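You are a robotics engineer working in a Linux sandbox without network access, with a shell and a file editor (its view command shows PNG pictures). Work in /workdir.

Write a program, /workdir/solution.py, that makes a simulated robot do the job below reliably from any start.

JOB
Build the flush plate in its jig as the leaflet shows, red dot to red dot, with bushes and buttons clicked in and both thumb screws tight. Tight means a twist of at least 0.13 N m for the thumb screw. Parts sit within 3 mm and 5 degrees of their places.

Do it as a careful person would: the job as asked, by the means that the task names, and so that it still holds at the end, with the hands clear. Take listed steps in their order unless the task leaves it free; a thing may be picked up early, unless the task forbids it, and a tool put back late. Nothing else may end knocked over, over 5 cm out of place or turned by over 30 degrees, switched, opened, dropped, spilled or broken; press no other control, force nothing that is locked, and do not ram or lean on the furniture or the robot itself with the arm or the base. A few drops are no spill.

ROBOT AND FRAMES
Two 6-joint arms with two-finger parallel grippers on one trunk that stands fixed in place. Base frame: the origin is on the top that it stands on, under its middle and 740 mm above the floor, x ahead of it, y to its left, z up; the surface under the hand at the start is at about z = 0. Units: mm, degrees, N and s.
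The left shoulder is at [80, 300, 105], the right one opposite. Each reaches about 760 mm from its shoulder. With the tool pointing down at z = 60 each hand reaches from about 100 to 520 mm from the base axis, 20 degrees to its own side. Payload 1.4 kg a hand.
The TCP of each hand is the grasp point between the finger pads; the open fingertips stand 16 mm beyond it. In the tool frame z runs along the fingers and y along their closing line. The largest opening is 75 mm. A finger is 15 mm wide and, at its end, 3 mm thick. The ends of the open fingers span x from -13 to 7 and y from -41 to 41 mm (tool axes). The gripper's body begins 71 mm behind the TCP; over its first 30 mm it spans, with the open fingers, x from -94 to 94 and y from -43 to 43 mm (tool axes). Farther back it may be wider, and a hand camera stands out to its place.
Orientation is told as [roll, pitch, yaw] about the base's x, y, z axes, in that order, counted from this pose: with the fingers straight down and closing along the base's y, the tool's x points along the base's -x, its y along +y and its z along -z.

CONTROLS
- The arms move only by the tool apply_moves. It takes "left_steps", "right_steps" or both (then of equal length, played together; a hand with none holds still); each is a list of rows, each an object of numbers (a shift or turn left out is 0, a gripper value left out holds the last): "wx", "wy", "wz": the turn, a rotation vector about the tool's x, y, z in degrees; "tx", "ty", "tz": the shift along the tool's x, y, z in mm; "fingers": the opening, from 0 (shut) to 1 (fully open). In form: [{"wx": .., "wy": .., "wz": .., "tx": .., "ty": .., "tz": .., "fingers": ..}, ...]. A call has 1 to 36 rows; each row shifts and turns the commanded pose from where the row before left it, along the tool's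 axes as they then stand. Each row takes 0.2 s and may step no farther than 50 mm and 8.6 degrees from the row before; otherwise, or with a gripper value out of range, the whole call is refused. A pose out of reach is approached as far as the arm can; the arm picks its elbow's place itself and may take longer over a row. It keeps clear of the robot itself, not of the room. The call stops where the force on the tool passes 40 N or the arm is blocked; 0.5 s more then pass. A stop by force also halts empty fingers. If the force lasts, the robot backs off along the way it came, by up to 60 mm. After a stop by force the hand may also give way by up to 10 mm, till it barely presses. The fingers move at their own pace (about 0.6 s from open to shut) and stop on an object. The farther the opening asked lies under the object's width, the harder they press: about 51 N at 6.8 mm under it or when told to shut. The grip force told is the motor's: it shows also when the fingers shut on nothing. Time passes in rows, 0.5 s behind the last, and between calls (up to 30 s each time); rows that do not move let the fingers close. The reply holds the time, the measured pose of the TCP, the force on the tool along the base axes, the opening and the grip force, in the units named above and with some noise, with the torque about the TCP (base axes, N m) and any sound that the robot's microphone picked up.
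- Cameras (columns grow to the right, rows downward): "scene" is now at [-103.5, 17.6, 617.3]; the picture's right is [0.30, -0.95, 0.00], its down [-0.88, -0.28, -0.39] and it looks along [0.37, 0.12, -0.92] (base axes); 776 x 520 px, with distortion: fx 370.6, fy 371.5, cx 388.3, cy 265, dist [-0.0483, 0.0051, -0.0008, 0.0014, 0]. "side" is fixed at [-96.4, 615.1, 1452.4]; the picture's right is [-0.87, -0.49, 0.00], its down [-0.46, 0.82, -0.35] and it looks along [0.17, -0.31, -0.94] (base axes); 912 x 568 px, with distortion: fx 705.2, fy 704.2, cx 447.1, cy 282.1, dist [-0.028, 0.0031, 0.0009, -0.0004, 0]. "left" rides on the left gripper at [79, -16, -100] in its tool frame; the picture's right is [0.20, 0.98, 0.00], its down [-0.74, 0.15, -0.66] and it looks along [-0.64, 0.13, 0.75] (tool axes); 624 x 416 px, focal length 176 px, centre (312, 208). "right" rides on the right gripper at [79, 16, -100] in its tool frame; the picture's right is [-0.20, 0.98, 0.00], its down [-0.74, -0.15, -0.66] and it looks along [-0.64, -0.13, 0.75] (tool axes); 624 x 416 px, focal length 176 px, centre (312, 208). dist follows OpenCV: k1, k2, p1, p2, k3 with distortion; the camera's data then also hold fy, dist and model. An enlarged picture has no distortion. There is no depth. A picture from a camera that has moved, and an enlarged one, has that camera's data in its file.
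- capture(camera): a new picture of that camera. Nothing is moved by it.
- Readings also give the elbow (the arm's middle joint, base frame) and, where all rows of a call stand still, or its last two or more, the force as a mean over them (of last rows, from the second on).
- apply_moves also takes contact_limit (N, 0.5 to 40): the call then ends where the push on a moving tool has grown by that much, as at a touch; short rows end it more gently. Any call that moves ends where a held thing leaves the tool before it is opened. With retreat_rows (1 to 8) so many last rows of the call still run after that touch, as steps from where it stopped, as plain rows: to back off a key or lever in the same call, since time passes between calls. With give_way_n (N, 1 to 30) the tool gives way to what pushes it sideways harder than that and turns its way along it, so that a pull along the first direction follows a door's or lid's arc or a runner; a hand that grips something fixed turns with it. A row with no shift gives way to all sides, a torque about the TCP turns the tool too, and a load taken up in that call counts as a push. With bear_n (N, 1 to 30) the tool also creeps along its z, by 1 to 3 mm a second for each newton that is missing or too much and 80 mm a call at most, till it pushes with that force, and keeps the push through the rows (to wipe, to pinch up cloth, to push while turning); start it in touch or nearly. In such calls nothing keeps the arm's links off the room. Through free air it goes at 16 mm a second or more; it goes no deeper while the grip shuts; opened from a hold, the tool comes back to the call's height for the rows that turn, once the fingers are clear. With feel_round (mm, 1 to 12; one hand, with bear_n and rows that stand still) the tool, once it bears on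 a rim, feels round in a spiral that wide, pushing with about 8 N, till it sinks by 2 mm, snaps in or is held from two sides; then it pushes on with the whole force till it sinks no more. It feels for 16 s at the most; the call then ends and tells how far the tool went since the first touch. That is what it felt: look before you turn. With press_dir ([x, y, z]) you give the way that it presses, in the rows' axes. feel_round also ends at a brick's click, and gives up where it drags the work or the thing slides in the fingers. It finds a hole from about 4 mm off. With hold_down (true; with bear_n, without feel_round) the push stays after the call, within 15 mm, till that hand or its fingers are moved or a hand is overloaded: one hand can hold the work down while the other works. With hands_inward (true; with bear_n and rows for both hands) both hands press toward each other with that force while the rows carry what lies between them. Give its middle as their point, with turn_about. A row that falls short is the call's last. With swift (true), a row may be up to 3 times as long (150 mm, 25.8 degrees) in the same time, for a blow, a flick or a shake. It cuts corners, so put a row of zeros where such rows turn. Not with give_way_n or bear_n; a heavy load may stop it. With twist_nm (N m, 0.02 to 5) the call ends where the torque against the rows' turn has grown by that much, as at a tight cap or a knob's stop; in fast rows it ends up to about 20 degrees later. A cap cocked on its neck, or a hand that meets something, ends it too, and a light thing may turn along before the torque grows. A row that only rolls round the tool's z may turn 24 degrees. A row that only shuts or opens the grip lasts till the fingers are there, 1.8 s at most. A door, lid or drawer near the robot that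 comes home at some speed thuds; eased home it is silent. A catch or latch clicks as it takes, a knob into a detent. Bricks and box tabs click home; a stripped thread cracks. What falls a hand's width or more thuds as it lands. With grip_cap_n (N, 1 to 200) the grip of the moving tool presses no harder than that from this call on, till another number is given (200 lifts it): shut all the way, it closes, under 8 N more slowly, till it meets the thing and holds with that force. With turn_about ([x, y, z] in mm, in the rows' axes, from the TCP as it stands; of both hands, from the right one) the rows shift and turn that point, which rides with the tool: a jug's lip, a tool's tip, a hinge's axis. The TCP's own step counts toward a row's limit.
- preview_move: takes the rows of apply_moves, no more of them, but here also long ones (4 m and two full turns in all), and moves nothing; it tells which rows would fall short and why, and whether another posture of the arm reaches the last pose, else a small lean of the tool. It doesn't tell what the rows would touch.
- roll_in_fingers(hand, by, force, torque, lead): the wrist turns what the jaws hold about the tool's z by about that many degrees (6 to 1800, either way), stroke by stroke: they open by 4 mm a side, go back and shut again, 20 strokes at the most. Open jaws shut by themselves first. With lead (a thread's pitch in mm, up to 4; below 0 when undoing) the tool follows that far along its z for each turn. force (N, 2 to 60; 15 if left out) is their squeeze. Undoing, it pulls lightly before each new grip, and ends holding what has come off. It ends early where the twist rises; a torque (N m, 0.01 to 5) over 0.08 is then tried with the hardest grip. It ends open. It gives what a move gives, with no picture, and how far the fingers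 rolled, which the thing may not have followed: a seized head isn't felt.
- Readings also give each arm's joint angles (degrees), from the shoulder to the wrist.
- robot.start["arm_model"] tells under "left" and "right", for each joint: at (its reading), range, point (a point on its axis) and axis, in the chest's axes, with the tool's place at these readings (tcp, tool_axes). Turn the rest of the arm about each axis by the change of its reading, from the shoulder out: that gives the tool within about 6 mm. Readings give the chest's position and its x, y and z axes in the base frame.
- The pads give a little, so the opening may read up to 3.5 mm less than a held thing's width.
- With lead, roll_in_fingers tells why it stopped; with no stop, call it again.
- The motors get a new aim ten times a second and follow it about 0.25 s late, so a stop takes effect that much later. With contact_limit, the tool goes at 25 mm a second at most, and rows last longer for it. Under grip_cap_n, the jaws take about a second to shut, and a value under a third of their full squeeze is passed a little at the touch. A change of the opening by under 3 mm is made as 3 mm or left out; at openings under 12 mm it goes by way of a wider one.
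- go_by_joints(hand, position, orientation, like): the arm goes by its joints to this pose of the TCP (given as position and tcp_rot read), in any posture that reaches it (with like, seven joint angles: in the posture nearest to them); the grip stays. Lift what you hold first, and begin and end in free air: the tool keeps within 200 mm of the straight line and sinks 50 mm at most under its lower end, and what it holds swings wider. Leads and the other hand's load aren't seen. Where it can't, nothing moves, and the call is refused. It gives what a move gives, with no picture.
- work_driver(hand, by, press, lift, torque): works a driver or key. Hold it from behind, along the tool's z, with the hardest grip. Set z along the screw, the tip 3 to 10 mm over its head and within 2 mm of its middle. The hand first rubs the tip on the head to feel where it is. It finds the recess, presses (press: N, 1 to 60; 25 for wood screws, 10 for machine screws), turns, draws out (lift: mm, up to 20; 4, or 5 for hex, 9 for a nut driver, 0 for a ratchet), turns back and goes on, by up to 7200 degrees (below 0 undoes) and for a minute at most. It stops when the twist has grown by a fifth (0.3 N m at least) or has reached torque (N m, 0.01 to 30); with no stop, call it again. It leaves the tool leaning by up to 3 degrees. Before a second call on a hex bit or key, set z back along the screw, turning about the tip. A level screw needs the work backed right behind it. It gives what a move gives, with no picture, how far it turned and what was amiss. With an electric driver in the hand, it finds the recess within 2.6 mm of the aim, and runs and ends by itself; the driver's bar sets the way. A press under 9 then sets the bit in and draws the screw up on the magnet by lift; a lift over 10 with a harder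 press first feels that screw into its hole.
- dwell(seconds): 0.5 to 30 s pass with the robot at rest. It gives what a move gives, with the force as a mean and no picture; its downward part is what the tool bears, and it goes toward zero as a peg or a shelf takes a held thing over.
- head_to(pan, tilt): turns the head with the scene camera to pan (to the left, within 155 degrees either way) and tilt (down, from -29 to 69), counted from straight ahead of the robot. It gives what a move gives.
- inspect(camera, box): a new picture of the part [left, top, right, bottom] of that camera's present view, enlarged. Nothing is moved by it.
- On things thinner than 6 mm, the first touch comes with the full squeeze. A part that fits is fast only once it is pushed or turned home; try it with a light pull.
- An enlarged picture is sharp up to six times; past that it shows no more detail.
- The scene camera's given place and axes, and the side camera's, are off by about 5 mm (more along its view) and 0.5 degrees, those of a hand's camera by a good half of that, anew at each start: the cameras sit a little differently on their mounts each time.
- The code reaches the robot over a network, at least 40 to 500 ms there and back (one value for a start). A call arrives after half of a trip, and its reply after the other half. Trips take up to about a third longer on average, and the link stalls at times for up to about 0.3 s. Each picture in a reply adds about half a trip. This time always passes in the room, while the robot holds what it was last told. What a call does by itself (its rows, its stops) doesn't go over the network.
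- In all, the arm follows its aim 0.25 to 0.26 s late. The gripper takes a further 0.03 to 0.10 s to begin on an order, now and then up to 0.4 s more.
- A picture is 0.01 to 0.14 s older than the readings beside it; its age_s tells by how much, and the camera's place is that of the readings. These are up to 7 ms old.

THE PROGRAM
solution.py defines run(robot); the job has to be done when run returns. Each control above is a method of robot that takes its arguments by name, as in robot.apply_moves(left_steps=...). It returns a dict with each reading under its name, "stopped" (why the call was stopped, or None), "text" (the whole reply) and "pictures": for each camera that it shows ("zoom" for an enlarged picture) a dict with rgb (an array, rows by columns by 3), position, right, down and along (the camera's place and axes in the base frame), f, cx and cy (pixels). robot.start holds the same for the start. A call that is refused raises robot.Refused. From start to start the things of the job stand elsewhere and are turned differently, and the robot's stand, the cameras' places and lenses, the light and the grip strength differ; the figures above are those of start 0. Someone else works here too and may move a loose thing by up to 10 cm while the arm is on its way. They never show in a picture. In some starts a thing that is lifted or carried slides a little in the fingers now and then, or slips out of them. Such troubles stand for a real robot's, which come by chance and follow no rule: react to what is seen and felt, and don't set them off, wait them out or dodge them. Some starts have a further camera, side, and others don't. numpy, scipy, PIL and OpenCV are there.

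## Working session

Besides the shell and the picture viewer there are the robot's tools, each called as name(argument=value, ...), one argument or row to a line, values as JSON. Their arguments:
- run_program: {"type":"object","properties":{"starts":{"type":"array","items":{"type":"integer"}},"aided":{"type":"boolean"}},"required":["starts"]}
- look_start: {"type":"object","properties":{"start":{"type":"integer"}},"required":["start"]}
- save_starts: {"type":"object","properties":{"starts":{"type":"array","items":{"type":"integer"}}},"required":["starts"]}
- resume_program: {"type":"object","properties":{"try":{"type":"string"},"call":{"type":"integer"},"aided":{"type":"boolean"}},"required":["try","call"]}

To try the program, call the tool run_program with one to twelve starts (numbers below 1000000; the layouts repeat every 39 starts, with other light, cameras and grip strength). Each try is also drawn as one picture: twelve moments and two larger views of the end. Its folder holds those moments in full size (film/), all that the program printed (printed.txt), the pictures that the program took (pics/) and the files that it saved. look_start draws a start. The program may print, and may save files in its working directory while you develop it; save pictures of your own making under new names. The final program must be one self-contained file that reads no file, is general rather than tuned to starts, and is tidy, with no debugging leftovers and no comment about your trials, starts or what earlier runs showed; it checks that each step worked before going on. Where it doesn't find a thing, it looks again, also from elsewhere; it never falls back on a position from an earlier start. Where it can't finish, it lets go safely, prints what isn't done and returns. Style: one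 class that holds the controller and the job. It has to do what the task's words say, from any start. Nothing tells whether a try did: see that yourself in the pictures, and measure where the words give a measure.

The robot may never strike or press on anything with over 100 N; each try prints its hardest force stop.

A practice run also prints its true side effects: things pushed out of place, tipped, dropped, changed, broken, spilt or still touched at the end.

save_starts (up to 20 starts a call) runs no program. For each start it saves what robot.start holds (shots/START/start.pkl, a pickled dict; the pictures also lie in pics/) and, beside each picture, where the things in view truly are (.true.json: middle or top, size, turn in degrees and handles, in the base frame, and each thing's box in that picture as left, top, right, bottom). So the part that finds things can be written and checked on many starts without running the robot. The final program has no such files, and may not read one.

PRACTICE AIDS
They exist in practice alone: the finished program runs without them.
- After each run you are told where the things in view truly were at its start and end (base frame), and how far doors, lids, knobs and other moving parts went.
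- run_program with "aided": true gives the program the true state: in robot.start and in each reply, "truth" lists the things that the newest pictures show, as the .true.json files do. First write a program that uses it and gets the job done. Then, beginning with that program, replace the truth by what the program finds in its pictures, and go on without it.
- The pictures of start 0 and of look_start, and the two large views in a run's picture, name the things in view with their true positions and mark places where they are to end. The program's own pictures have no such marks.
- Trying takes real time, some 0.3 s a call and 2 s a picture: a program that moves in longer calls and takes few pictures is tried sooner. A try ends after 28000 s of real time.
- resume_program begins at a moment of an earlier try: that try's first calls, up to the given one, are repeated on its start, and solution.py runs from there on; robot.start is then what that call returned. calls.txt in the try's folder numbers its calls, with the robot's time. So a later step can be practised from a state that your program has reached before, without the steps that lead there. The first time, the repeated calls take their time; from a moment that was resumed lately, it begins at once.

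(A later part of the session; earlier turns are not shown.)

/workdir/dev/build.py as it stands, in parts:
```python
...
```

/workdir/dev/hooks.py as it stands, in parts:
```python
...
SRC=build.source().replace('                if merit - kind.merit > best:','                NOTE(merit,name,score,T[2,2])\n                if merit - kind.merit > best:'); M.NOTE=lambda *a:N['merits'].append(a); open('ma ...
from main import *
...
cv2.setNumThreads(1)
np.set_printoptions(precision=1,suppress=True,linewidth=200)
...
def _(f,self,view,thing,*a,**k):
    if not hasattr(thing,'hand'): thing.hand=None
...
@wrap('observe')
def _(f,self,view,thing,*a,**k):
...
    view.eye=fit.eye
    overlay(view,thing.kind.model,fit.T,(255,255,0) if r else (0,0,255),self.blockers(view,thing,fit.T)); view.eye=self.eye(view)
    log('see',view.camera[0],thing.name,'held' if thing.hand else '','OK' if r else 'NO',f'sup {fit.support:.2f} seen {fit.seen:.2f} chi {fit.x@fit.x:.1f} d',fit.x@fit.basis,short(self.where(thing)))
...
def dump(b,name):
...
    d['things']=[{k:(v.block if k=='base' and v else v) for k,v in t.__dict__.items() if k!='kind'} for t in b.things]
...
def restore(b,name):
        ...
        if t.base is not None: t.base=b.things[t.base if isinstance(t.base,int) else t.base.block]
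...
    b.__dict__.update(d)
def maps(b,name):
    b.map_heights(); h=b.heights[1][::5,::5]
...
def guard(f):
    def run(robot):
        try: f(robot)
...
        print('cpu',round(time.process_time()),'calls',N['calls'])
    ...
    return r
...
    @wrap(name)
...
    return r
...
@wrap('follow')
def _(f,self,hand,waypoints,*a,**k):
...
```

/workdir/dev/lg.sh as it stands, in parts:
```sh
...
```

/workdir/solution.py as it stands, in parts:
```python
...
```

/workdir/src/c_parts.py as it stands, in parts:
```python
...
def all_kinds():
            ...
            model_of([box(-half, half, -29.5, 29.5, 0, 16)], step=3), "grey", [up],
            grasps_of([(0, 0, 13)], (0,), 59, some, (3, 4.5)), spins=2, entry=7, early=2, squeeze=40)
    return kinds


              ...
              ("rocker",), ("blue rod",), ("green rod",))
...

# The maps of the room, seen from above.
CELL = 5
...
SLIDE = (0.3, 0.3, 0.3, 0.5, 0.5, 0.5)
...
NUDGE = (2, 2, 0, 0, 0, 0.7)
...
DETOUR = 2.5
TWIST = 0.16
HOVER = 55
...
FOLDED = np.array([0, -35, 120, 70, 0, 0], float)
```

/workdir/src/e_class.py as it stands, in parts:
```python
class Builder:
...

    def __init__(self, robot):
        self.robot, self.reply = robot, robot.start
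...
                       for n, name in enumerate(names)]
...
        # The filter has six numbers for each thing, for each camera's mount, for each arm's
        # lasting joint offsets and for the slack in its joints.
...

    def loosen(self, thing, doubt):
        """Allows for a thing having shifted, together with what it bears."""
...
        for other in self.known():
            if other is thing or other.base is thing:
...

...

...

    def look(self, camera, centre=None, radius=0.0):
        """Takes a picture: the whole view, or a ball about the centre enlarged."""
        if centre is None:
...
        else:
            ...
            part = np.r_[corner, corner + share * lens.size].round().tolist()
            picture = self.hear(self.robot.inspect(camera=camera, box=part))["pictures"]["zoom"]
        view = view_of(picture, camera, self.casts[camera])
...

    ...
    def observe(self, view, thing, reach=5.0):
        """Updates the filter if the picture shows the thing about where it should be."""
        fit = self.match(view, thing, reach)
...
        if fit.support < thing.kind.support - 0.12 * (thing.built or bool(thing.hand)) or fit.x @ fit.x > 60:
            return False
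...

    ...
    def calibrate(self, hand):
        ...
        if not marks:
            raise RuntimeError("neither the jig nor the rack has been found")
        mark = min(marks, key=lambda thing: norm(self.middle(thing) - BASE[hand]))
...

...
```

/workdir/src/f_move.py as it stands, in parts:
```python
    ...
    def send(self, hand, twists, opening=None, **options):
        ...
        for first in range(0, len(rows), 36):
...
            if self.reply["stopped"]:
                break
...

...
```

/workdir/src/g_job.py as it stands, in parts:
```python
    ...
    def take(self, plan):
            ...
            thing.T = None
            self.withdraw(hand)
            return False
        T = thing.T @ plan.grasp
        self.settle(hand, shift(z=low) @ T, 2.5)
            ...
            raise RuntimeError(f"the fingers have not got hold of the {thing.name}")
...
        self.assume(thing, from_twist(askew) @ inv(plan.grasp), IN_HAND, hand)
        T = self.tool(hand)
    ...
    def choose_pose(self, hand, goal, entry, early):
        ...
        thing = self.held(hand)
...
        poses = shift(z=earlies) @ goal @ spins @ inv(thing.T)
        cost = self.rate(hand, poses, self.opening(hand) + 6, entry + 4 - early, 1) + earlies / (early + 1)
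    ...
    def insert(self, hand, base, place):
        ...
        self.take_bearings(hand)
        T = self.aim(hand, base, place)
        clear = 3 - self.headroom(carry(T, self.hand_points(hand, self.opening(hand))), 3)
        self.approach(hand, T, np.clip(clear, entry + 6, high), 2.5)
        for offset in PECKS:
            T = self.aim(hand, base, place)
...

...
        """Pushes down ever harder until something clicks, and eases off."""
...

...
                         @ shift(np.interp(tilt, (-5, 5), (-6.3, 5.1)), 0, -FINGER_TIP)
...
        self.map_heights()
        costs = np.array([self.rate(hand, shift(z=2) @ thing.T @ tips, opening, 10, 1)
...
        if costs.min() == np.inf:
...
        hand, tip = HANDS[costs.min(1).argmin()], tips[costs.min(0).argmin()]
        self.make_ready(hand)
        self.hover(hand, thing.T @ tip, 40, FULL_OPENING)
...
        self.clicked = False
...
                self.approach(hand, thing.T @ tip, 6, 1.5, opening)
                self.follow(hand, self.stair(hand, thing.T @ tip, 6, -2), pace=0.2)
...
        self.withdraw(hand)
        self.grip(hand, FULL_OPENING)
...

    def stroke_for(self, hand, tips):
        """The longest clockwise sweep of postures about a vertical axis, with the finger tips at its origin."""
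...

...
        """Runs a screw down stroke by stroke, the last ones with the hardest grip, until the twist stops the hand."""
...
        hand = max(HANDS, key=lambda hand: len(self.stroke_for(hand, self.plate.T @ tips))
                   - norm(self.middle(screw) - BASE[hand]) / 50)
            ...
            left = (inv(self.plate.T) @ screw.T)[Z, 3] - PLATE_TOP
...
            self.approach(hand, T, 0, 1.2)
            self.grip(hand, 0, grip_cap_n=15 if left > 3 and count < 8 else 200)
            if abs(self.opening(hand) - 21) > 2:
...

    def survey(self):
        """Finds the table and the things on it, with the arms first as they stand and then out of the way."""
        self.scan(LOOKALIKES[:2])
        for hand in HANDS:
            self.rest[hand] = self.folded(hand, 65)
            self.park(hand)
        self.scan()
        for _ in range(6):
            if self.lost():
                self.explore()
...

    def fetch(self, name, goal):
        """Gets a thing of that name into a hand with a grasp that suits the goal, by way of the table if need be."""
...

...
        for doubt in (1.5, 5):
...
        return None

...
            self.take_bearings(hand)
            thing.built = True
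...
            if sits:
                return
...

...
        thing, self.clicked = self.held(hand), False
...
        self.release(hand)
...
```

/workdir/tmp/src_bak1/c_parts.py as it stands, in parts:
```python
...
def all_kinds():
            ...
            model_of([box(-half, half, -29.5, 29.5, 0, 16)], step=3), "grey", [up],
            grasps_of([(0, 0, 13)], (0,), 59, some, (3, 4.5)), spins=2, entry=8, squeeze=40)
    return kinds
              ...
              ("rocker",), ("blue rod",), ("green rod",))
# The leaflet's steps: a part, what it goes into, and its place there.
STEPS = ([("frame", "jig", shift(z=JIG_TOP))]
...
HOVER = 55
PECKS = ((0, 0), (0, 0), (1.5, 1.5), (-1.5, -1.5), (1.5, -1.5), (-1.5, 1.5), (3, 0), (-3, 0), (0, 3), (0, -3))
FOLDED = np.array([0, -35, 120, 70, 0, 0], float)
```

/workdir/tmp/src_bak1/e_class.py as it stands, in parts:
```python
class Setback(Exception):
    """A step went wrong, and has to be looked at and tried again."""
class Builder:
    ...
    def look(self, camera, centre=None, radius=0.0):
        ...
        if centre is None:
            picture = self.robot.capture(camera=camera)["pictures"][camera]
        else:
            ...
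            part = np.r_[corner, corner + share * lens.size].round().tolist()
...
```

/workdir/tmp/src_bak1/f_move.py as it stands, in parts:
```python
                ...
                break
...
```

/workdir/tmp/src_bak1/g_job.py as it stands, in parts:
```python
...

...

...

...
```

```bash
cd /workdir; dev/lg.sh 037_start0 "STEP|PLAN|SINK|DONE|SETBACK|TRUTH|DUMP|CLICK|heard" 170 | head -50;  dev/lg.sh 037_start0 "apply" 130 | head -14
```

```text
[822 1452.2] apply l 1 -> [292.2 216.5 71.6] F [1.6 -0.8 16.2] w 30.0 0.1 {'heard': 'snap'}
[824 1454.9] CLICK True
[828 1458.0] DONE [-0. 0.5 -1.1] tilt 2.0 yaw 179.7 [([296.0, 222.0, 48.0], 0), ([450.0, -74.0, 8.0], 0)]
[828 1458.0] DUMP p14.pkl
[828 1458.0] STEP 15 small button
[828 1458.0] PLAN small button [453.5 -79.7 -0.5] tilt 0.5 yaw 93.3 right cost 4.1 rise 6 w 59 q [26. 38. 76. 57. 21. 65.] tilt 23 
[840 1476.2] SETBACK the small button cannot be put in as it is held
[852 1490.3] PLAN small button [370. -190. 0.] tilt 0.0 yaw 0.0 right cost 3.9 rise 6 w 59 q [20. 12. 113. 40. -5. -19.] tilt 15 
[861 1499.4] SETBACK the small button cannot be put in as it is held
[873 1510.0] PLAN small button [370. -190. 0.] tilt 0.0 yaw 0.0 right cost 5.9 rise 6 w 59 q [20. 12. 113. 40. -5. -19.] tilt 15 
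[885 1522.6] TRUTH small button r est-true [-0.5 2. -1.2] deep 2.2 side 1.0 tilt 2 1.2 
[887 1525.0] TRUTH small button r est-true [-1.1 2.7 -1.7] deep 3.0 side 1.6 tilt 0 0.3 
[890 1529.2] SINK small button True from [0.1 -0.2 11.4] to [0.7 1.5 0.7] early 0.0
[895 1533.1] DONE small button False [-0.5 0.3 0.4] tilt 0.3 yaw -0.3
[895 1533.1] DUMP s15.pkl
[905 1548.6] apply l 1 -> [290.2 113.6 72.5] F [2.1 -0.5 15.3] w 29.7 0.0 {'heard': 'snap'}
[907 1551.3] CLICK True
[911 1554.3] DONE [-0.5 0.7 -1.3] tilt 1.2 yaw 0.2 [([295.0, 222.0, 48.0], 0), ([295.0, 119.0, 48.0], 0)]
[911 1554.3] DUMP p15.pkl
[816 1445.8] apply l 1 f=75 -> [292.3 214.1 112.8] F [1.7 -0.8 1.3] w 75.0 0.0 
[819 1447.5] apply l 5 f=30 -> [292.9 214.3 78.5] F [3.9 -1.2 1.5] w 30.0 0.1 
[820 1449.9] apply l 4 -> [292.8 214.6 74.1] F [2.1 0.7 6.5] w 30.0 0.0 
[821 1451.4] apply l 1 -> [292.5 216.3 73.2] F [-2.3 -0.8 8.8] w 30.0 0.1 
[822 1452.2] apply l 1 -> [292.2 216.5 71.6] F [1.6 -0.8 16.2] w 30.0 0.1 {'heard': 'snap'}
[823 1453.1] apply l 1 -> [292.4 216.3 72.1] F [-0.8 0.3 8.] w 30.0 0.0 
[824 1454.0] apply l 1 -> [292.5 214.7 73.3] F [-1.8 1.6 2.9] w 30.0 0.0 
[825 1454.9] apply l 5 -> [292.6 215.4 117.4] F [-1.6 0.7 -2.] w 30.0 0.0 
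[826 1456.8] apply l 1 f=75 -> [292.7 215.2 117.9] F [1.9 0.1 -0.5] w 74.7 0.0 
[829 1458.0] apply l 14 -> [126.8 453.9 166.9] F [2.4 -0.4 1.8] w 74.7 0.1 
[830 1462.2] apply r 20 f=75 -> [457.3 -63. 90.5] F [4.4 0.8 1.5] w 75.0 0.2 
[833 1466.9] apply r 5 f=75 -> [451.8 -68.6 43.7] F [-5.6 -2.9 -0.2] w 75.0 0.0 
[835 1469.4] apply r 1 -> [449.6 -66.2 39.2] F [3.8 1.7 0.7] w 75.0 0.0 
[836 1470.5] apply r 4 {'contact_limit': 12} -> [449.4 -64.8 26.8] F [1.8 1.8 0.5] w 75.0 0.1 
```

```bash
cd /workdir; cp -r src tmp/src_bak1; python - <<'E'
p='src/c_parts.py'; s=open(p).read()
old=s[s.index("# The leaflet's steps"):s.index("# The maps of the room")]
new='''# The leaflet's stages: in each, the parts, what they go into, and their places there.
LEAFLET = ([("frame", "jig", shift(z=JIG_TOP))],
           [("bush", "frame", shift(x, 0, FLOOR)) for x in (-62, 62)],
           [("blue rod", "frame", shift(-62, 0, FLOOR + 10)), ("green rod", "frame", shift(62, 0, FLOOR + 10))],
           [("rocker", "frame", about(Z, turn) @ shift(85, 0, 27.5)) for turn in (180, 0)],
           [("spring", "frame", shift(x, y, FLOOR)) for x, y in PEGS],
           [("plate", "frame", shift(z=16))],
           [("screw", "plate", shift(x, 0, PLATE_TOP + 6)) for x in (-114, 114)],
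           [("large button", "plate", shift(-43, 0, 7)), ("small button", "plate", shift(60, 0, 7))])
# The parts that click home: the height of their top, and how far apart the fingers press on it.
CLICKS = {"bush": (10, 8), "large button": (16, 30), "small button": (16, 30)}

'''
s=s.replace(old,new)
s=s.replace("spins=2, entry=8, squeeze=40)","spins=2, entry=7, early=2, squeeze=40)")
s=s.replace("NUDGE = (2, 2, 0, 0, 0, 0.7)\n","SLIP = (3, 0.3, 3, 1, 8, 1)\nNUDGE = (2, 2, 0, 0, 0, 0.7)\nPLAY = (0.4, 0.4, 0, 0, 0, 0.15)\n")
s=s.replace("PECKS = ((0, 0), (0, 0), (1.5, 1.5), (-1.5, -1.5), (1.5, -1.5), (-1.5, 1.5), (3, 0), (-3, 0), (0, 3), (0, -3))",
"PECKS = ((0, 0), (2, 0), (-2, 0), (0, 1.5), (0, -1.5), (4, 0), (-4, 0), (2.5, 2), (-2.5, -2), (2.5, -2), (-2.5, 2))")
open(p,'w').write(s)

p='src/e_class.py'; s=open(p).read()
old=s[s.index("class Setback"):s.index("        # The filter has six")]
new='''class Builder:
    """The controller and the job. Whatever goes wrong in a step raises RuntimeError, and is tried again."""

    def __init__(self, robot):
        self.robot, self.reply = robot, robot.start
        names = ["jig", "rack"] + [name for stage in LEAFLET for name, _, _ in stage]
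        self.things = [SimpleNamespace(name=name, kind=KINDS[name], T=None, hand=None, base=None, built=False,
                                       block=n, width=0.0, tried={hand: [] for hand in HANDS})
                       for n, name in enumerate(names)]
        self.jig, self.rack, self.frame, self.plate = map(self.first, ("jig", "rack", "frame", "plate"))
        self.stages = [[SimpleNamespace(name=name, base=self.first(base), place=place, thing=None, fast=False)
                        for name, base, place in stage] for stage in LEAFLET]
        self.surveyed, self.reviewed = False, True
'''
s=s.replace(old,new)
old=s[s.index("    def loosen("):s.index("    # Looking")]
new='''    def loosen(self, thing, doubt):
        """Allows for a thing having shifted, together with what it bears."""
        spread, back = np.zeros((len(self.P), 6)), np.kron(np.eye(2), thing.T[:3, :3].T)
        for other in self.known():
            if other is thing or other.base is thing:
                spread[self.blocks[other.block]] = adjoint(inv(other.T) @ thing.T) @ back * doubt
        self.P = self.P + spread @ spread.T

'''
s=s.replace(old,new)
s=s.replace('''        fit = self.match(view, thing, reach)
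        if fit.support < thing.kind.support''','''        fit = self.match(view, thing, reach)
        if thing.hand:
            steady = self.P
            self.loosen(thing, SLIP)
            slid = self.match(view, thing, 8)
            fit, self.P = (slid, self.P) if slid.support > fit.support + 0.08 or fit.x @ fit.x > 40 else (fit, steady)
        if fit.support < thing.kind.support''')
s=s.replace('''            picture = self.robot.capture(camera=camera)["pictures"][camera]''','''            picture = self.hear(self.robot.capture(camera=camera))["pictures"][camera]''')
s=s.replace('''self.robot.inspect(camera=camera, box=part)["pictures"]["zoom"]''','''self.hear(self.robot.inspect(camera=camera, box=part))["pictures"]["zoom"]''')
s=s.replace('''    # Looking

''','''    # Looking and listening

    def hear(self, reply):
        self.clicked |= "snap" in reply.get("heard", "")
        return reply

''')
s=s.replace("Setback","RuntimeError")
open(p,'w').write(s)

p='src/f_move.py'; s=open(p).read()
s=s.replace('''            self.reply = self.robot.apply_moves(**{hand + "_steps": rows[first:first + 36]}, **options)
            self.clicked |= "snap" in self.reply.get("heard", "")
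''','''            self.reply = self.hear(self.robot.apply_moves(**{hand + "_steps": rows[first:first + 36]}, **options))
''')
s=s.replace("Setback","RuntimeError")
open(p,'w').write(s)

p='src/g_job.py'; s=open(p).read()
s=s.replace('''        askew = to_twist(inv(self.tool(hand)) @ T) * (1, 0, 1, 0, 1, 0)
''','''        thing.width, askew = self.opening(hand), to_twist(inv(self.tool(hand)) @ T) * (1, 0, 1, 0, 1, 0)
''')
s=s.replace('''        earlies, spins = np.repeat([0, early / 2, early], len(thing.kind.spins)), np.tile(thing.kind.spins, (3, 1, 1))
''','''        earlies = np.repeat([0, early / 2, early, early + 2.5], len(thing.kind.spins))
        spins = np.tile(thing.kind.spins, (4, 1, 1))
''')
s=s.replace('''            T = shift(*offset) @ self.aim(hand, base, place)
''','''            T = self.aim(hand, base, place)
            sight = (T @ self.brackets[hand])[:2, Z]
            T = shift(*np.array([sight, sight[::-1] * (-1, 1)]).T @ offset / norm(sight)) @ T
''')
old=s[s.index("    def touch(self"):s.index("    def stroke_for")]
new='''    def click(self, step):
        """Presses a part home with the finger tips of the handier arm."""
        thing, (top, opening) = step.thing, CLICKS[step.name]
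        tips = np.array([shift(z=top) @ about(Z, heading) @ DOWN @ about(Y, tilt)
                         @ shift(np.interp(tilt, (-5, 5), (-6.3, 5.1)), 0, -FINGER_TIP)
                         for heading, tilt in product(range(0, 360, 15), range(-40, 41, 5))])
        self.map_heights()
        costs = np.array([self.rate(hand, shift(z=2) @ thing.T @ tips, opening, 10, 1)
                          + self.effort(hand, thing.T @ tips) for hand in HANDS])
        if costs.min() == np.inf:
            raise RuntimeError(f"no finger reaches the {thing.name}")
        hand, tip = HANDS[costs.min(1).argmin()], tips[costs.min(0).argmin()]
        self.make_ready(hand)
        self.hover(hand, thing.T @ tip, 40, FULL_OPENING)
        self.check(hand, step)
        self.clicked = False
        for most in (26, 32):
            if not self.clicked:
                self.approach(hand, thing.T @ tip, 6, 1.5, opening)
                self.follow(hand, self.stair(hand, thing.T @ tip, 6, -2), pace=0.2)
                self.press(hand, most)
        self.withdraw(hand)
        self.grip(hand, FULL_OPENING)
        self.check(hand, step)
        if not self.clicked:
            print(f"The {thing.name} sits in its place and has been pressed hard, but no click was heard.")
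        step.fast = True

'''
s=s.replace(old,new)
s=s.replace("def press(self, hand, most=32):","def press(self, hand, most):")
s=s.replace('''    def tighten(self, screw, place):''','''    def tighten(self, step):''')
s=s.replace('''        tips = shift(*place[:2, 3], PLATE_TOP + 4)
''','''        screw, tips = step.thing, shift(*step.place[:2, 3], PLATE_TOP + 4)
''')
s=s.replace('''                raise Setback("the screw is not in its hole")
''','''                self.withdraw(hand)
                self.check(hand, step)
''')
s=s.replace('''            if stops == 2 and left < 1.5:
                self.withdraw(hand)
                return
''','''            if stops == 2 and left < 2:
                step.fast = True
                return self.withdraw(hand)
''')
s=s.replace("grip_cap_n=15 if left > 2.5 else 200","grip_cap_n=15 if left > 3 and count < 8 else 200")
old=s[s.index("    def survey(self)"):s.index("    def fetch(")]
new='''    def survey(self):
        """Finds the table and the things on it, with the arms first as they stand and then out of the way."""
        self.scan(LOOKALIKES[:2])
        for hand in HANDS:
            self.rest[hand] = self.folded(hand, 65)
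            self.park(hand)
        self.scan()
        for _ in range(6):
            if self.lost():
                self.explore()
        self.find("jig")
        self.surveyed = True

'''
s=s.replace(old,new)
old=s[s.index("    def check(self"):]
new='''    def sits(self, hand, step):
        """Whether a close look shows a step's part in its place; None if it does not show the part at all."""
        thing = step.thing
        reach = 7 if step.name == "screw" else 0
        for doubt in (1.5, 5):
            self.assume(thing, step.place, (doubt, doubt, doubt + reach / 2, *[2 * doubt] * 3), base=step.base)
            if self.sight(hand, thing, 4 + reach / 2):
                off = inv(step.base.T @ step.place) @ thing.T
                beside = norm(off[:3, 3] - (0, 0, np.clip(off[Z, 3], -reach, 0)))
                return beside < 3 and off[Z, Z] > np.cos(np.radians(7))
        return None

    def check(self, hand, step):
        """Takes a part as built if it sits in its place, as seen from where the hand is or from elsewhere."""
        thing, seen = step.thing, None
        for roll in (None, 60, -60):
            if roll is not None:
                self.travel(hand, self.viewpoint(hand, (step.base.T @ step.place)[:3, 3], roll), FULL_OPENING)
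            self.take_bearings(hand)
            thing.built = True
            sits = self.sits(hand, step)
            if sits:
                return
            seen = seen if sits is None else thing.T
        step.thing, step.fast, thing.built, thing.T = None, False, False, None
        if seen is not None:
            self.assume(thing, seen, (2, 2, 2, 4, 4, 4))
        raise RuntimeError(f"the {thing.name} does not sit in its place")

    def fit(self, step):
        """Fetches a part and puts it in its place."""
        hand = self.fetch(step.name, step.base.T @ step.place)
        thing, self.clicked = self.held(hand), False
        self.insert(hand, step.base, step.place)
        if step.name == "bush":
            self.press(hand, 26)
        self.release(hand)
        step.thing, step.fast = thing, self.clicked if step.name in CLICKS else step.name != "screw"
        self.reviewed = False
        if step.base is not self.jig:
            self.loosen(step.base, PLAY)
        self.withdraw(hand)
        self.check(hand, step)

    def review(self):
        """Looks again at the loose inner parts before they are covered."""
        hand = min(HANDS, key=lambda hand: norm(self.middle(self.frame) - BASE[hand]))
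        self.make_ready(hand)
        self.travel(hand, self.viewpoint(hand, self.middle(self.frame)), FULL_OPENING)
        for step in self.stages[3] + self.stages[4]:
            self.check(hand, step)
        self.reviewed = True

    def recover(self):
        """Frees the hands after a setback, and looks round them for what has been lost."""
        for hand in HANDS:
            thing = self.held(hand)
            if thing:
                self.grip(hand, 0)
                if self.opening(hand) < max(thing.width - 5, 1.5):
                    thing.T = thing.hand = thing = None
            if not thing and self.reply[hand + "_grip_force"] > 3:
                self.grip(hand, self.opening(hand) + 12)
            if thing or np.abs(self.joints(hand) - self.rest[hand]).max() > 8:
                self.bear(hand, 0)
                self.withdraw(hand, 20)
                if thing:
                    self.sight(hand, thing)
                    self.put_down(hand)
                self.grip(hand, FULL_OPENING)
                self.search(self.take_bearings(hand))

    def undone(self):
        """What is still to be done, in the leaflet's order: a description, a method and its arguments."""
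        jobs = [] if self.surveyed else [("find the things", self.survey)]
        for stage in self.stages:
            empty = [step for step in stage if step.thing is None]
            if stage[0].name in ("plate", "large button") and len(empty) == len(stage) and not self.reviewed:
                jobs.append(("look over the inner parts", self.review))
            jobs += [(f"put in a {step.name}", self.fit, step) for step in empty]
            jobs += [(f"click in a {step.name}", self.click, step) for step in stage
                     if step.name in CLICKS and not step.fast]
            jobs += [("tighten a screw", self.tighten, step) for step in stage
                     if step.name == "screw" and not step.fast]
        return jobs

    def work(self):
        """Works through the leaflet, and gives up where the same job keeps failing."""
        setbacks, shaken = [], False
        while (jobs := self.undone()) and setbacks.count(jobs[0][0]) < 10:
            task, method, *arguments = jobs[0]
            try:
                if shaken:
                    self.recover()
                shaken = False
                method(*arguments)
            except (RuntimeError, self.robot.Refused) as trouble:
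                self.note(task, trouble)
                setbacks.append(task)
                shaken = True
        self.finish()

    @staticmethod
    def note(task, trouble):
        print(f"Setback while trying to {task}: {trouble}")

    def finish(self):
        """Lets go, brings the hands clear and tells how far the job has got."""
        for action, *arguments in [(self.recover,)] * any(map(self.held, HANDS)) + [(self.park, h) for h in HANDS]:
            try:
                action(*arguments)
            except (RuntimeError, self.robot.Refused) as trouble:
                self.note("clear the hands", trouble)
        jobs = [job[0] for job in self.undone()]
        print("Not done: " + ", ".join(jobs) if jobs else "The flush plate is built.")


def run(robot):
    Builder(robot).work()
'''
s=s.replace(old,new).replace("Setback(","RuntimeError(")
open(p,'w').write(s)

p='dev/hooks.py'; s=open(p).read()
s=s.replace("'jig','rack','frame','plate','lenses')}","'jig','rack','frame','plate','lenses','stages')}\n    d['stages']=[[(st.thing.block if st.thing else None,st.fast) for st in g] for g in b.stages]")
s=s.replace("    b.__dict__.update(d)\n","    for g,e in zip(b.stages,d.pop('stages',[])):\n        for st,(k,f) in zip(g,e): st.thing,st.fast=None if k is None else b.things[k],f\n    b.__dict__.update(d)\n")
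old=s[s.index("@wrap('recover')"):s.index("@wrap('follow')")]
new='''def note(task,trouble):
    log('SETBACK',task,':',trouble); N['setbacks']=N.get('setbacks',0)+1
    if N['setbacks']>N.get('most',9): raise KeyError('too many setbacks')
Builder.note=staticmethod(note)
def job(name):
    @wrap(name)
    def _(f,self,*a):
        log('STEP',name,a[0].name if a else ''); f(self,*a)
        log('DONE',name,*((a[0].name,a[0].fast,rel(self,a[0].thing,a[0].base,a[0].place)) if a else ('lost',[t.name for t in self.lost()])))
        dump(self,f"c{N['calls']}.pkl")
for name in('survey','fit','click','tighten','review'): job(name)
@wrap('sits')
def _(f,self,hand,step):
    r=f(self,hand,step)
    if not r: log('SITS',step.name,r,rel(self,step.thing,step.base,step.place))
    return r
def full(robot):
    b=Builder(Spy(robot)); b.work()
'''
s=s.replace(old,new)
s=s.replace("except Exception: print(traceback.format_exc()[-330:]); log(traceback.format_exc()[-300:])","except Exception as e: print(repr(e)[:100]); log('CRASH',traceback.format_exc()[-700:])")
s=s.replace("from main import *\n","from main import *\nSTEPS=[s for g in LEAFLET for s in g]\n")
s=s.replace("N['fit']=r; r.eye=view.eye.copy(); return r","N['fit']=r; N.setdefault('fits',[]).append(r); r.eye=view.eye.copy(); return r")
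s=s.replace("    r=f(self,view,thing,*a,**k); fit=N['fit']; view.eye=fit.eye\n","    N['fits']=[]; r=f(self,view,thing,*a,**k); fit=N['fits'][0]\n    if len(N['fits'])>1 and (N['fit'].support>fit.support+.08 or fit.x@fit.x>40): log('SLID',thing.name,f'{fit.support:.2f} chi {fit.x@fit.x:.0f} -> {N[\"fit\"].support:.2f}'); fit=N['fit']\n    view.eye=fit.eye\n")
open(p,'w').write(s)
E
grep -n "STEPS\|Setback" src/*.py; cat dev/head.txt > solution.py; echo "run=guard(full)" >> solution.py; cd tmp; python -c "
import sys; sys.path.insert(0,'/workdir/dev')
from hooks import *
b=blank(); print([j[0] for j in b.undone()])"
```

```text
src/g_job.py:398:        print(f"Setback while trying to {task}: {trouble}")
['find the things', 'put in a frame', 'put in a bush', 'put in a bush', 'click in a bush', 'click in a bush', 'put in a blue rod', 'put in a green rod', 'put in a rocker', 'put in a rocker', 'put in a spring', 'put in a spring', 'put in a spring', 'put in a spring', 'put in a plate', 'put in a screw', 'put in a screw', 'tighten a screw', 'tighten a screw', 'put in a large button', 'put in a small button', 'click in a large button', 'click in a small button']
```

```bash
cd /workdir; cat solution.py; wc -l src/*.py; cat dev/head.txt; cat dev/hooks.py
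```

```text
import os; os.environ['OPENBLAS_NUM_THREADS']='1'; os.environ['OMP_NUM_THREADS']='1'
import sys; sys.path.insert(0,'/workdir/dev')
from hooks import *
run=guard(full)
  148 src/a_head.py
  122 src/b_robot.py
  190 src/c_parts.py
  188 src/d_vision.py
  391 src/e_class.py
  277 src/f_move.py
  412 src/g_job.py
 1728 total
import os; os.environ['OPENBLAS_NUM_THREADS']='1'; os.environ['OMP_NUM_THREADS']='1'
import sys; sys.path.insert(0,'/workdir/dev')
from hooks import *
import sys, os, pickle, time, traceback, functools, json
sys.path.insert(0,'/workdir/dev')
import build, types
M=types.ModuleType('main'); sys.modules['main']=M
SRC=build.source().replace('                if merit - kind.merit > best:','                NOTE(merit,name,score,T[2,2])\n                if merit - kind.merit > best:'); M.NOTE=lambda *a:N['merits'].append(a); open('main_src.py','w').write(SRC); exec(compile(SRC,os.path.abspath('main_src.py'),'exec'),M.__dict__)
from main import *
STEPS=[s for g in LEAFLET for s in g]
cv2.setNumThreads(1)
np.set_printoptions(precision=1,suppress=True,linewidth=200)
LOG=open('log.txt','w'); REC=open('rec.pkl','wb'); N=dict(calls=0,pic=0); CUR=[None]
def log(*a):
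    b=CUR[0]; print(f"[{N['calls']:4d} {b.reply['clock'] if b else 0:6.1f}]",*a,file=LOG,flush=True)
class Spy:
    def __init__(s,robot): s._r=robot; s.start=robot.start; s.Refused=robot.Refused
    def __getattr__(s,k):
        f=getattr(s._r,k)
        def g(**kw):
            N['calls']+=1; r=f(**kw)
            if 'truth' in r: N['truth']=r['truth']
            pickle.dump((k,kw,{a:({c:{x:y for x,y in p.items() if x!='rgb'} for c,p in v.items()} if a=='pictures' else v) for a,v in r.items() if a not in('text','arm_model')}),REC); REC.flush()
            if k not in('capture','inspect','head_to'):
                h=kw.get('hand') or('left' if 'left_steps' in kw else 'right')
                extra={a:b for a,b in r.items() if a not in s.start and a not in('truth',) and 'joints allow' not in a and 'mean force' not in a}
                opts={a:b for a,b in kw.items() if not a.endswith('_steps') and a not in('hand','press_dir')}
                rows=kw.get(h+'_steps',[])
                log(' ',k[:5],h[0],len(rows),opts or '',f"f={rows[0]['fingers']*75:.0f}" if rows and 'fingers' in rows[0] else '','->',np.array(r[h+'_position']),'F',np.array(r[h+'_force']),'w',r[h+'_grip_width'],r[h+'_grip_force'],r['stopped'] or '',extra or '')
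            return r
        return g
_view_of=M.view_of
def view_of2(pic,cam,cast):
    v=_view_of(pic,cam,cast); N['pic']+=1; v.n=N['calls']; v.im=pic['rgb'][:,:,::-1].copy(); return v
M.view_of=view_of2
def overlay(view,model,T,colour,blk=()):
    for u in project(view,carry(T,visible_edges(view,model,T,blk)[:,:3])): cv2.circle(view.im,tuple(np.round(u*16).astype(int)),14,colour,-1,cv2.LINE_AA,4)
    os.makedirs('o',exist_ok=True); cv2.imwrite(f'o/{view.n:04d}.jpg',view.im,[1,92])
def short(T): 
    return f"{T[:3,3]} tilt {np.degrees(np.arccos(np.clip(T[2,2],-1,1))):.1f} yaw {np.degrees(np.arctan2(T[1,0],T[0,0])) if abs(T[2,2])>.7 else np.degrees(np.arctan2(T[1,2],T[0,2])):.1f}"
def wrap(name):
    def deco(post):
        f=getattr(Builder,name)
        @functools.wraps(f)
        def g(self,*a,**k): return post(f,self,*a,**k)
        setattr(Builder,name,g)
    return deco
@wrap('__init__')
def _(f,self,robot): CUR[0]=None; f(self,robot); CUR[0]=self
@wrap('match')
def _(f,self,view,thing,*a,**k):
    if not hasattr(thing,'hand'): thing.hand=None
    r=f(self,view,thing,*a,**k); N['fit']=r; N.setdefault('fits',[]).append(r); r.eye=view.eye.copy(); return r
@wrap('observe')
def _(f,self,view,thing,*a,**k):
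    N['fits']=[]; r=f(self,view,thing,*a,**k); fit=N['fits'][0]
    if len(N['fits'])>1 and (N['fit'].support>fit.support+.08 or fit.x@fit.x>40): log('SLID',thing.name,f'{fit.support:.2f} chi {fit.x@fit.x:.0f} -> {N["fit"].support:.2f}'); fit=N['fit']
    view.eye=fit.eye
    overlay(view,thing.kind.model,fit.T,(255,255,0) if r else (0,0,255),self.blockers(view,thing,fit.T)); view.eye=self.eye(view)
    log('see',view.camera[0],thing.name,'held' if thing.hand else '','OK' if r else 'NO',f'sup {fit.support:.2f} seen {fit.seen:.2f} chi {fit.x@fit.x:.1f} d',fit.x@fit.basis,short(self.where(thing)))
    return r
@wrap('recognise')
def _(f,self,view,hint,names):
    N['merits']=[]; r=f(self,view,hint,names); log('recognise',view.n,hint[:2],names[0],'->',r[0],short(r[1]) if r[0] else '',' '.join(f'{n}:{m:.2f}({a:.2f},{z:.0f})' for m,n,a,z in sorted(N['merits'])[::-1][:3])); os.makedirs('o',exist_ok=True); cv2.imwrite(f'o/{view.n:04d}.jpg',view.im,[1,92]); return r
@wrap('take')
def _(f,self,p):
    thing=p.thing; T=thing.T@p.grasp
    log('PLAN',thing.name,short(thing.T),p.hand,f'cost {p.cost:.1f} rise {p.rise:.0f} w {p.width} q',joints_for(p.hand,T).round(),'tilt',round(np.degrees(np.arccos(-T[2,2]))),'via '+short(p.stop) if p.stop is not None else ''); return f(self,p)
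def dump(b,name):
    d={k:v for k,v in b.__dict__.items() if k not in('robot','heights','reply','things','jig','rack','frame','plate','lenses','stages')}
    d['stages']=[[(st.thing.block if st.thing else None,st.fast) for st in g] for g in b.stages]
    d['things']=[{k:(v.block if k=='base' and v else v) for k,v in t.__dict__.items() if k!='kind'} for t in b.things]
    d['lenses']={c:SimpleNamespace(**{k:x for k,x in v.__dict__.items() if k not in('tone','classes','im')}) for c,v in b.lenses.items()}
    d['reply']={k:v for k,v in b.reply.items() if k not in('pictures','arm_model')}
    import gzip; pickle.dump(d,gzip.open(name,'wb',1))
def restore(b,name):
    import gzip; d=pickle.load(gzip.open(name))
    for t,e in zip(b.things,d.pop('things')):
        t.__dict__.update(e)
        if t.base is not None: t.base=b.things[t.base if isinstance(t.base,int) else t.base.block]
    for g,e in zip(b.stages,d.pop('stages',[])):
        for st,(k,f) in zip(g,e): st.thing,st.fast=None if k is None else b.things[k],f
    b.__dict__.update(d)
def maps(b,name):
    b.map_heights(); h=b.heights[1][::5,::5]
    im=np.dstack([b.not_green*90+(b.room<1)*80,b.green*110+b.table*40,np.clip(h*5.,0,255)+(h>0)*60]).clip(0,255).astype(np.uint8)
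    cv2.imwrite(name,im.transpose(1,0,2)[::-1,::-1])
def blank(start=0):
    st=pickle.load(open(f'/workdir/shots/{start}/start.pkl','rb'))
    return Builder(SimpleNamespace(start=st))
def load_pic(f):
    d=json.load(open(f[:-4]+'.json')); d['rgb']=cv2.imread(f)[:,:,::-1].copy(); return d
def resumed(robot,pkl):
    """Builder restored from a dump; the resumed robot.start supplies the readings."""
    st=pickle.load(open('/workdir/shots/0/start.pkl','rb'))
    spy=Spy(robot); real=spy.start; spy.start=st; b=Builder(spy); spy.start=real
    restore(b,'/workdir/runs/'+pkl)
    if 'left_position' in real: b.reply=real
    N['calls']=b.__dict__.get('ncalls',0)
    return b
_dump=dump
def dump(b,name): b.ncalls=N['calls']; _dump(b,name); log('DUMP',name)
def rel(b,thing,base,place):
    T=inv(base.T@place)@b.where(thing); return f"{T[:3,3]} tilt {np.degrees(np.arccos(min(1,T[2,2]))):.1f} yaw {np.degrees(np.arctan2(T[1,0],T[0,0])):.1f}"
def guard(f):
    def run(robot):
        try: f(robot)
        except Exception as e: print(repr(e)[:100]); log('CRASH',traceback.format_exc()[-700:]); dump(CUR[0],'crash.pkl')
        print('cpu',round(time.process_time()),'calls',N['calls'])
    return run
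@wrap('sink')
def _(f,self,hand,T,early):
    a=self.tool(hand)[:3,3]-T[:3,3]; r=f(self,hand,T,early); log('SINK',self.held(hand).name,r,'from',a,'to',self.tool(hand)[:3,3]-T[:3,3],'early',early); return r
@wrap('aim')
def _(f,self,hand,base,place):
    r=f(self,hand,base,place); t=self.held(hand)
    if 'truth' in N and base is not self.jig:
        L=N['truth'] if isinstance(N['truth'],list) else N['truth']['things']
        for u in L: N[u['name']]=np.array(u['centre'])
        u=min(L,key=lambda u:norm(u['centre']-self.middle(t))+100*(t.name.split()[-1] not in u['name']))
        e=self.middle(t)-self.middle(base)-(u['centre']-N['back frame' if base is self.frame else 'face plate'])
        ray=self.middle(t)-(self.tool(hand)@self.brackets[hand])[:3,3]; ray/=norm(ray)
        log('TRUTH',t.name,hand[0],'est-true',e,f'deep {e@ray:.1f} side {norm(e-ray*(e@ray)):.1f}','tilt',u['tilt'],short(self.where(t)).split('tilt')[1][:5])
    return r
def note(task,trouble):
    log('SETBACK',task,':',trouble); N['setbacks']=N.get('setbacks',0)+1
    if N['setbacks']>N.get('most',9): raise KeyError('too many setbacks')
Builder.note=staticmethod(note)
def job(name):
    @wrap(name)
    def _(f,self,*a):
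        log('STEP',name,a[0].name if a else ''); f(self,*a)
        log('DONE',name,*((a[0].name,a[0].fast,rel(self,a[0].thing,a[0].base,a[0].place)) if a else ('lost',[t.name for t in self.lost()])))
        dump(self,f"c{N['calls']}.pkl")
for name in('survey','fit','click','tighten','review'): job(name)
@wrap('sits')
def _(f,self,hand,step):
    r=f(self,hand,step)
    if not r: log('SITS',step.name,r,rel(self,step.thing,step.base,step.place))
    return r
def full(robot):
    b=Builder(Spy(robot)); b.work()
@wrap('follow')
def _(f,self,hand,waypoints,*a,**k):
    q0=self.joints(hand); l0=self.lead[hand].copy(); r=f(self,hand,waypoints,*a,**k)
    pickle.dump(('follow',dict(hand=hand,q0=q0,l0=l0,goal=waypoints[-1],q1=self.joints(hand),l1=self.lead[hand].copy(),n=N['calls'],prev=waypoints[-2] if len(waypoints)>1 else q0),{}),REC); return r
```

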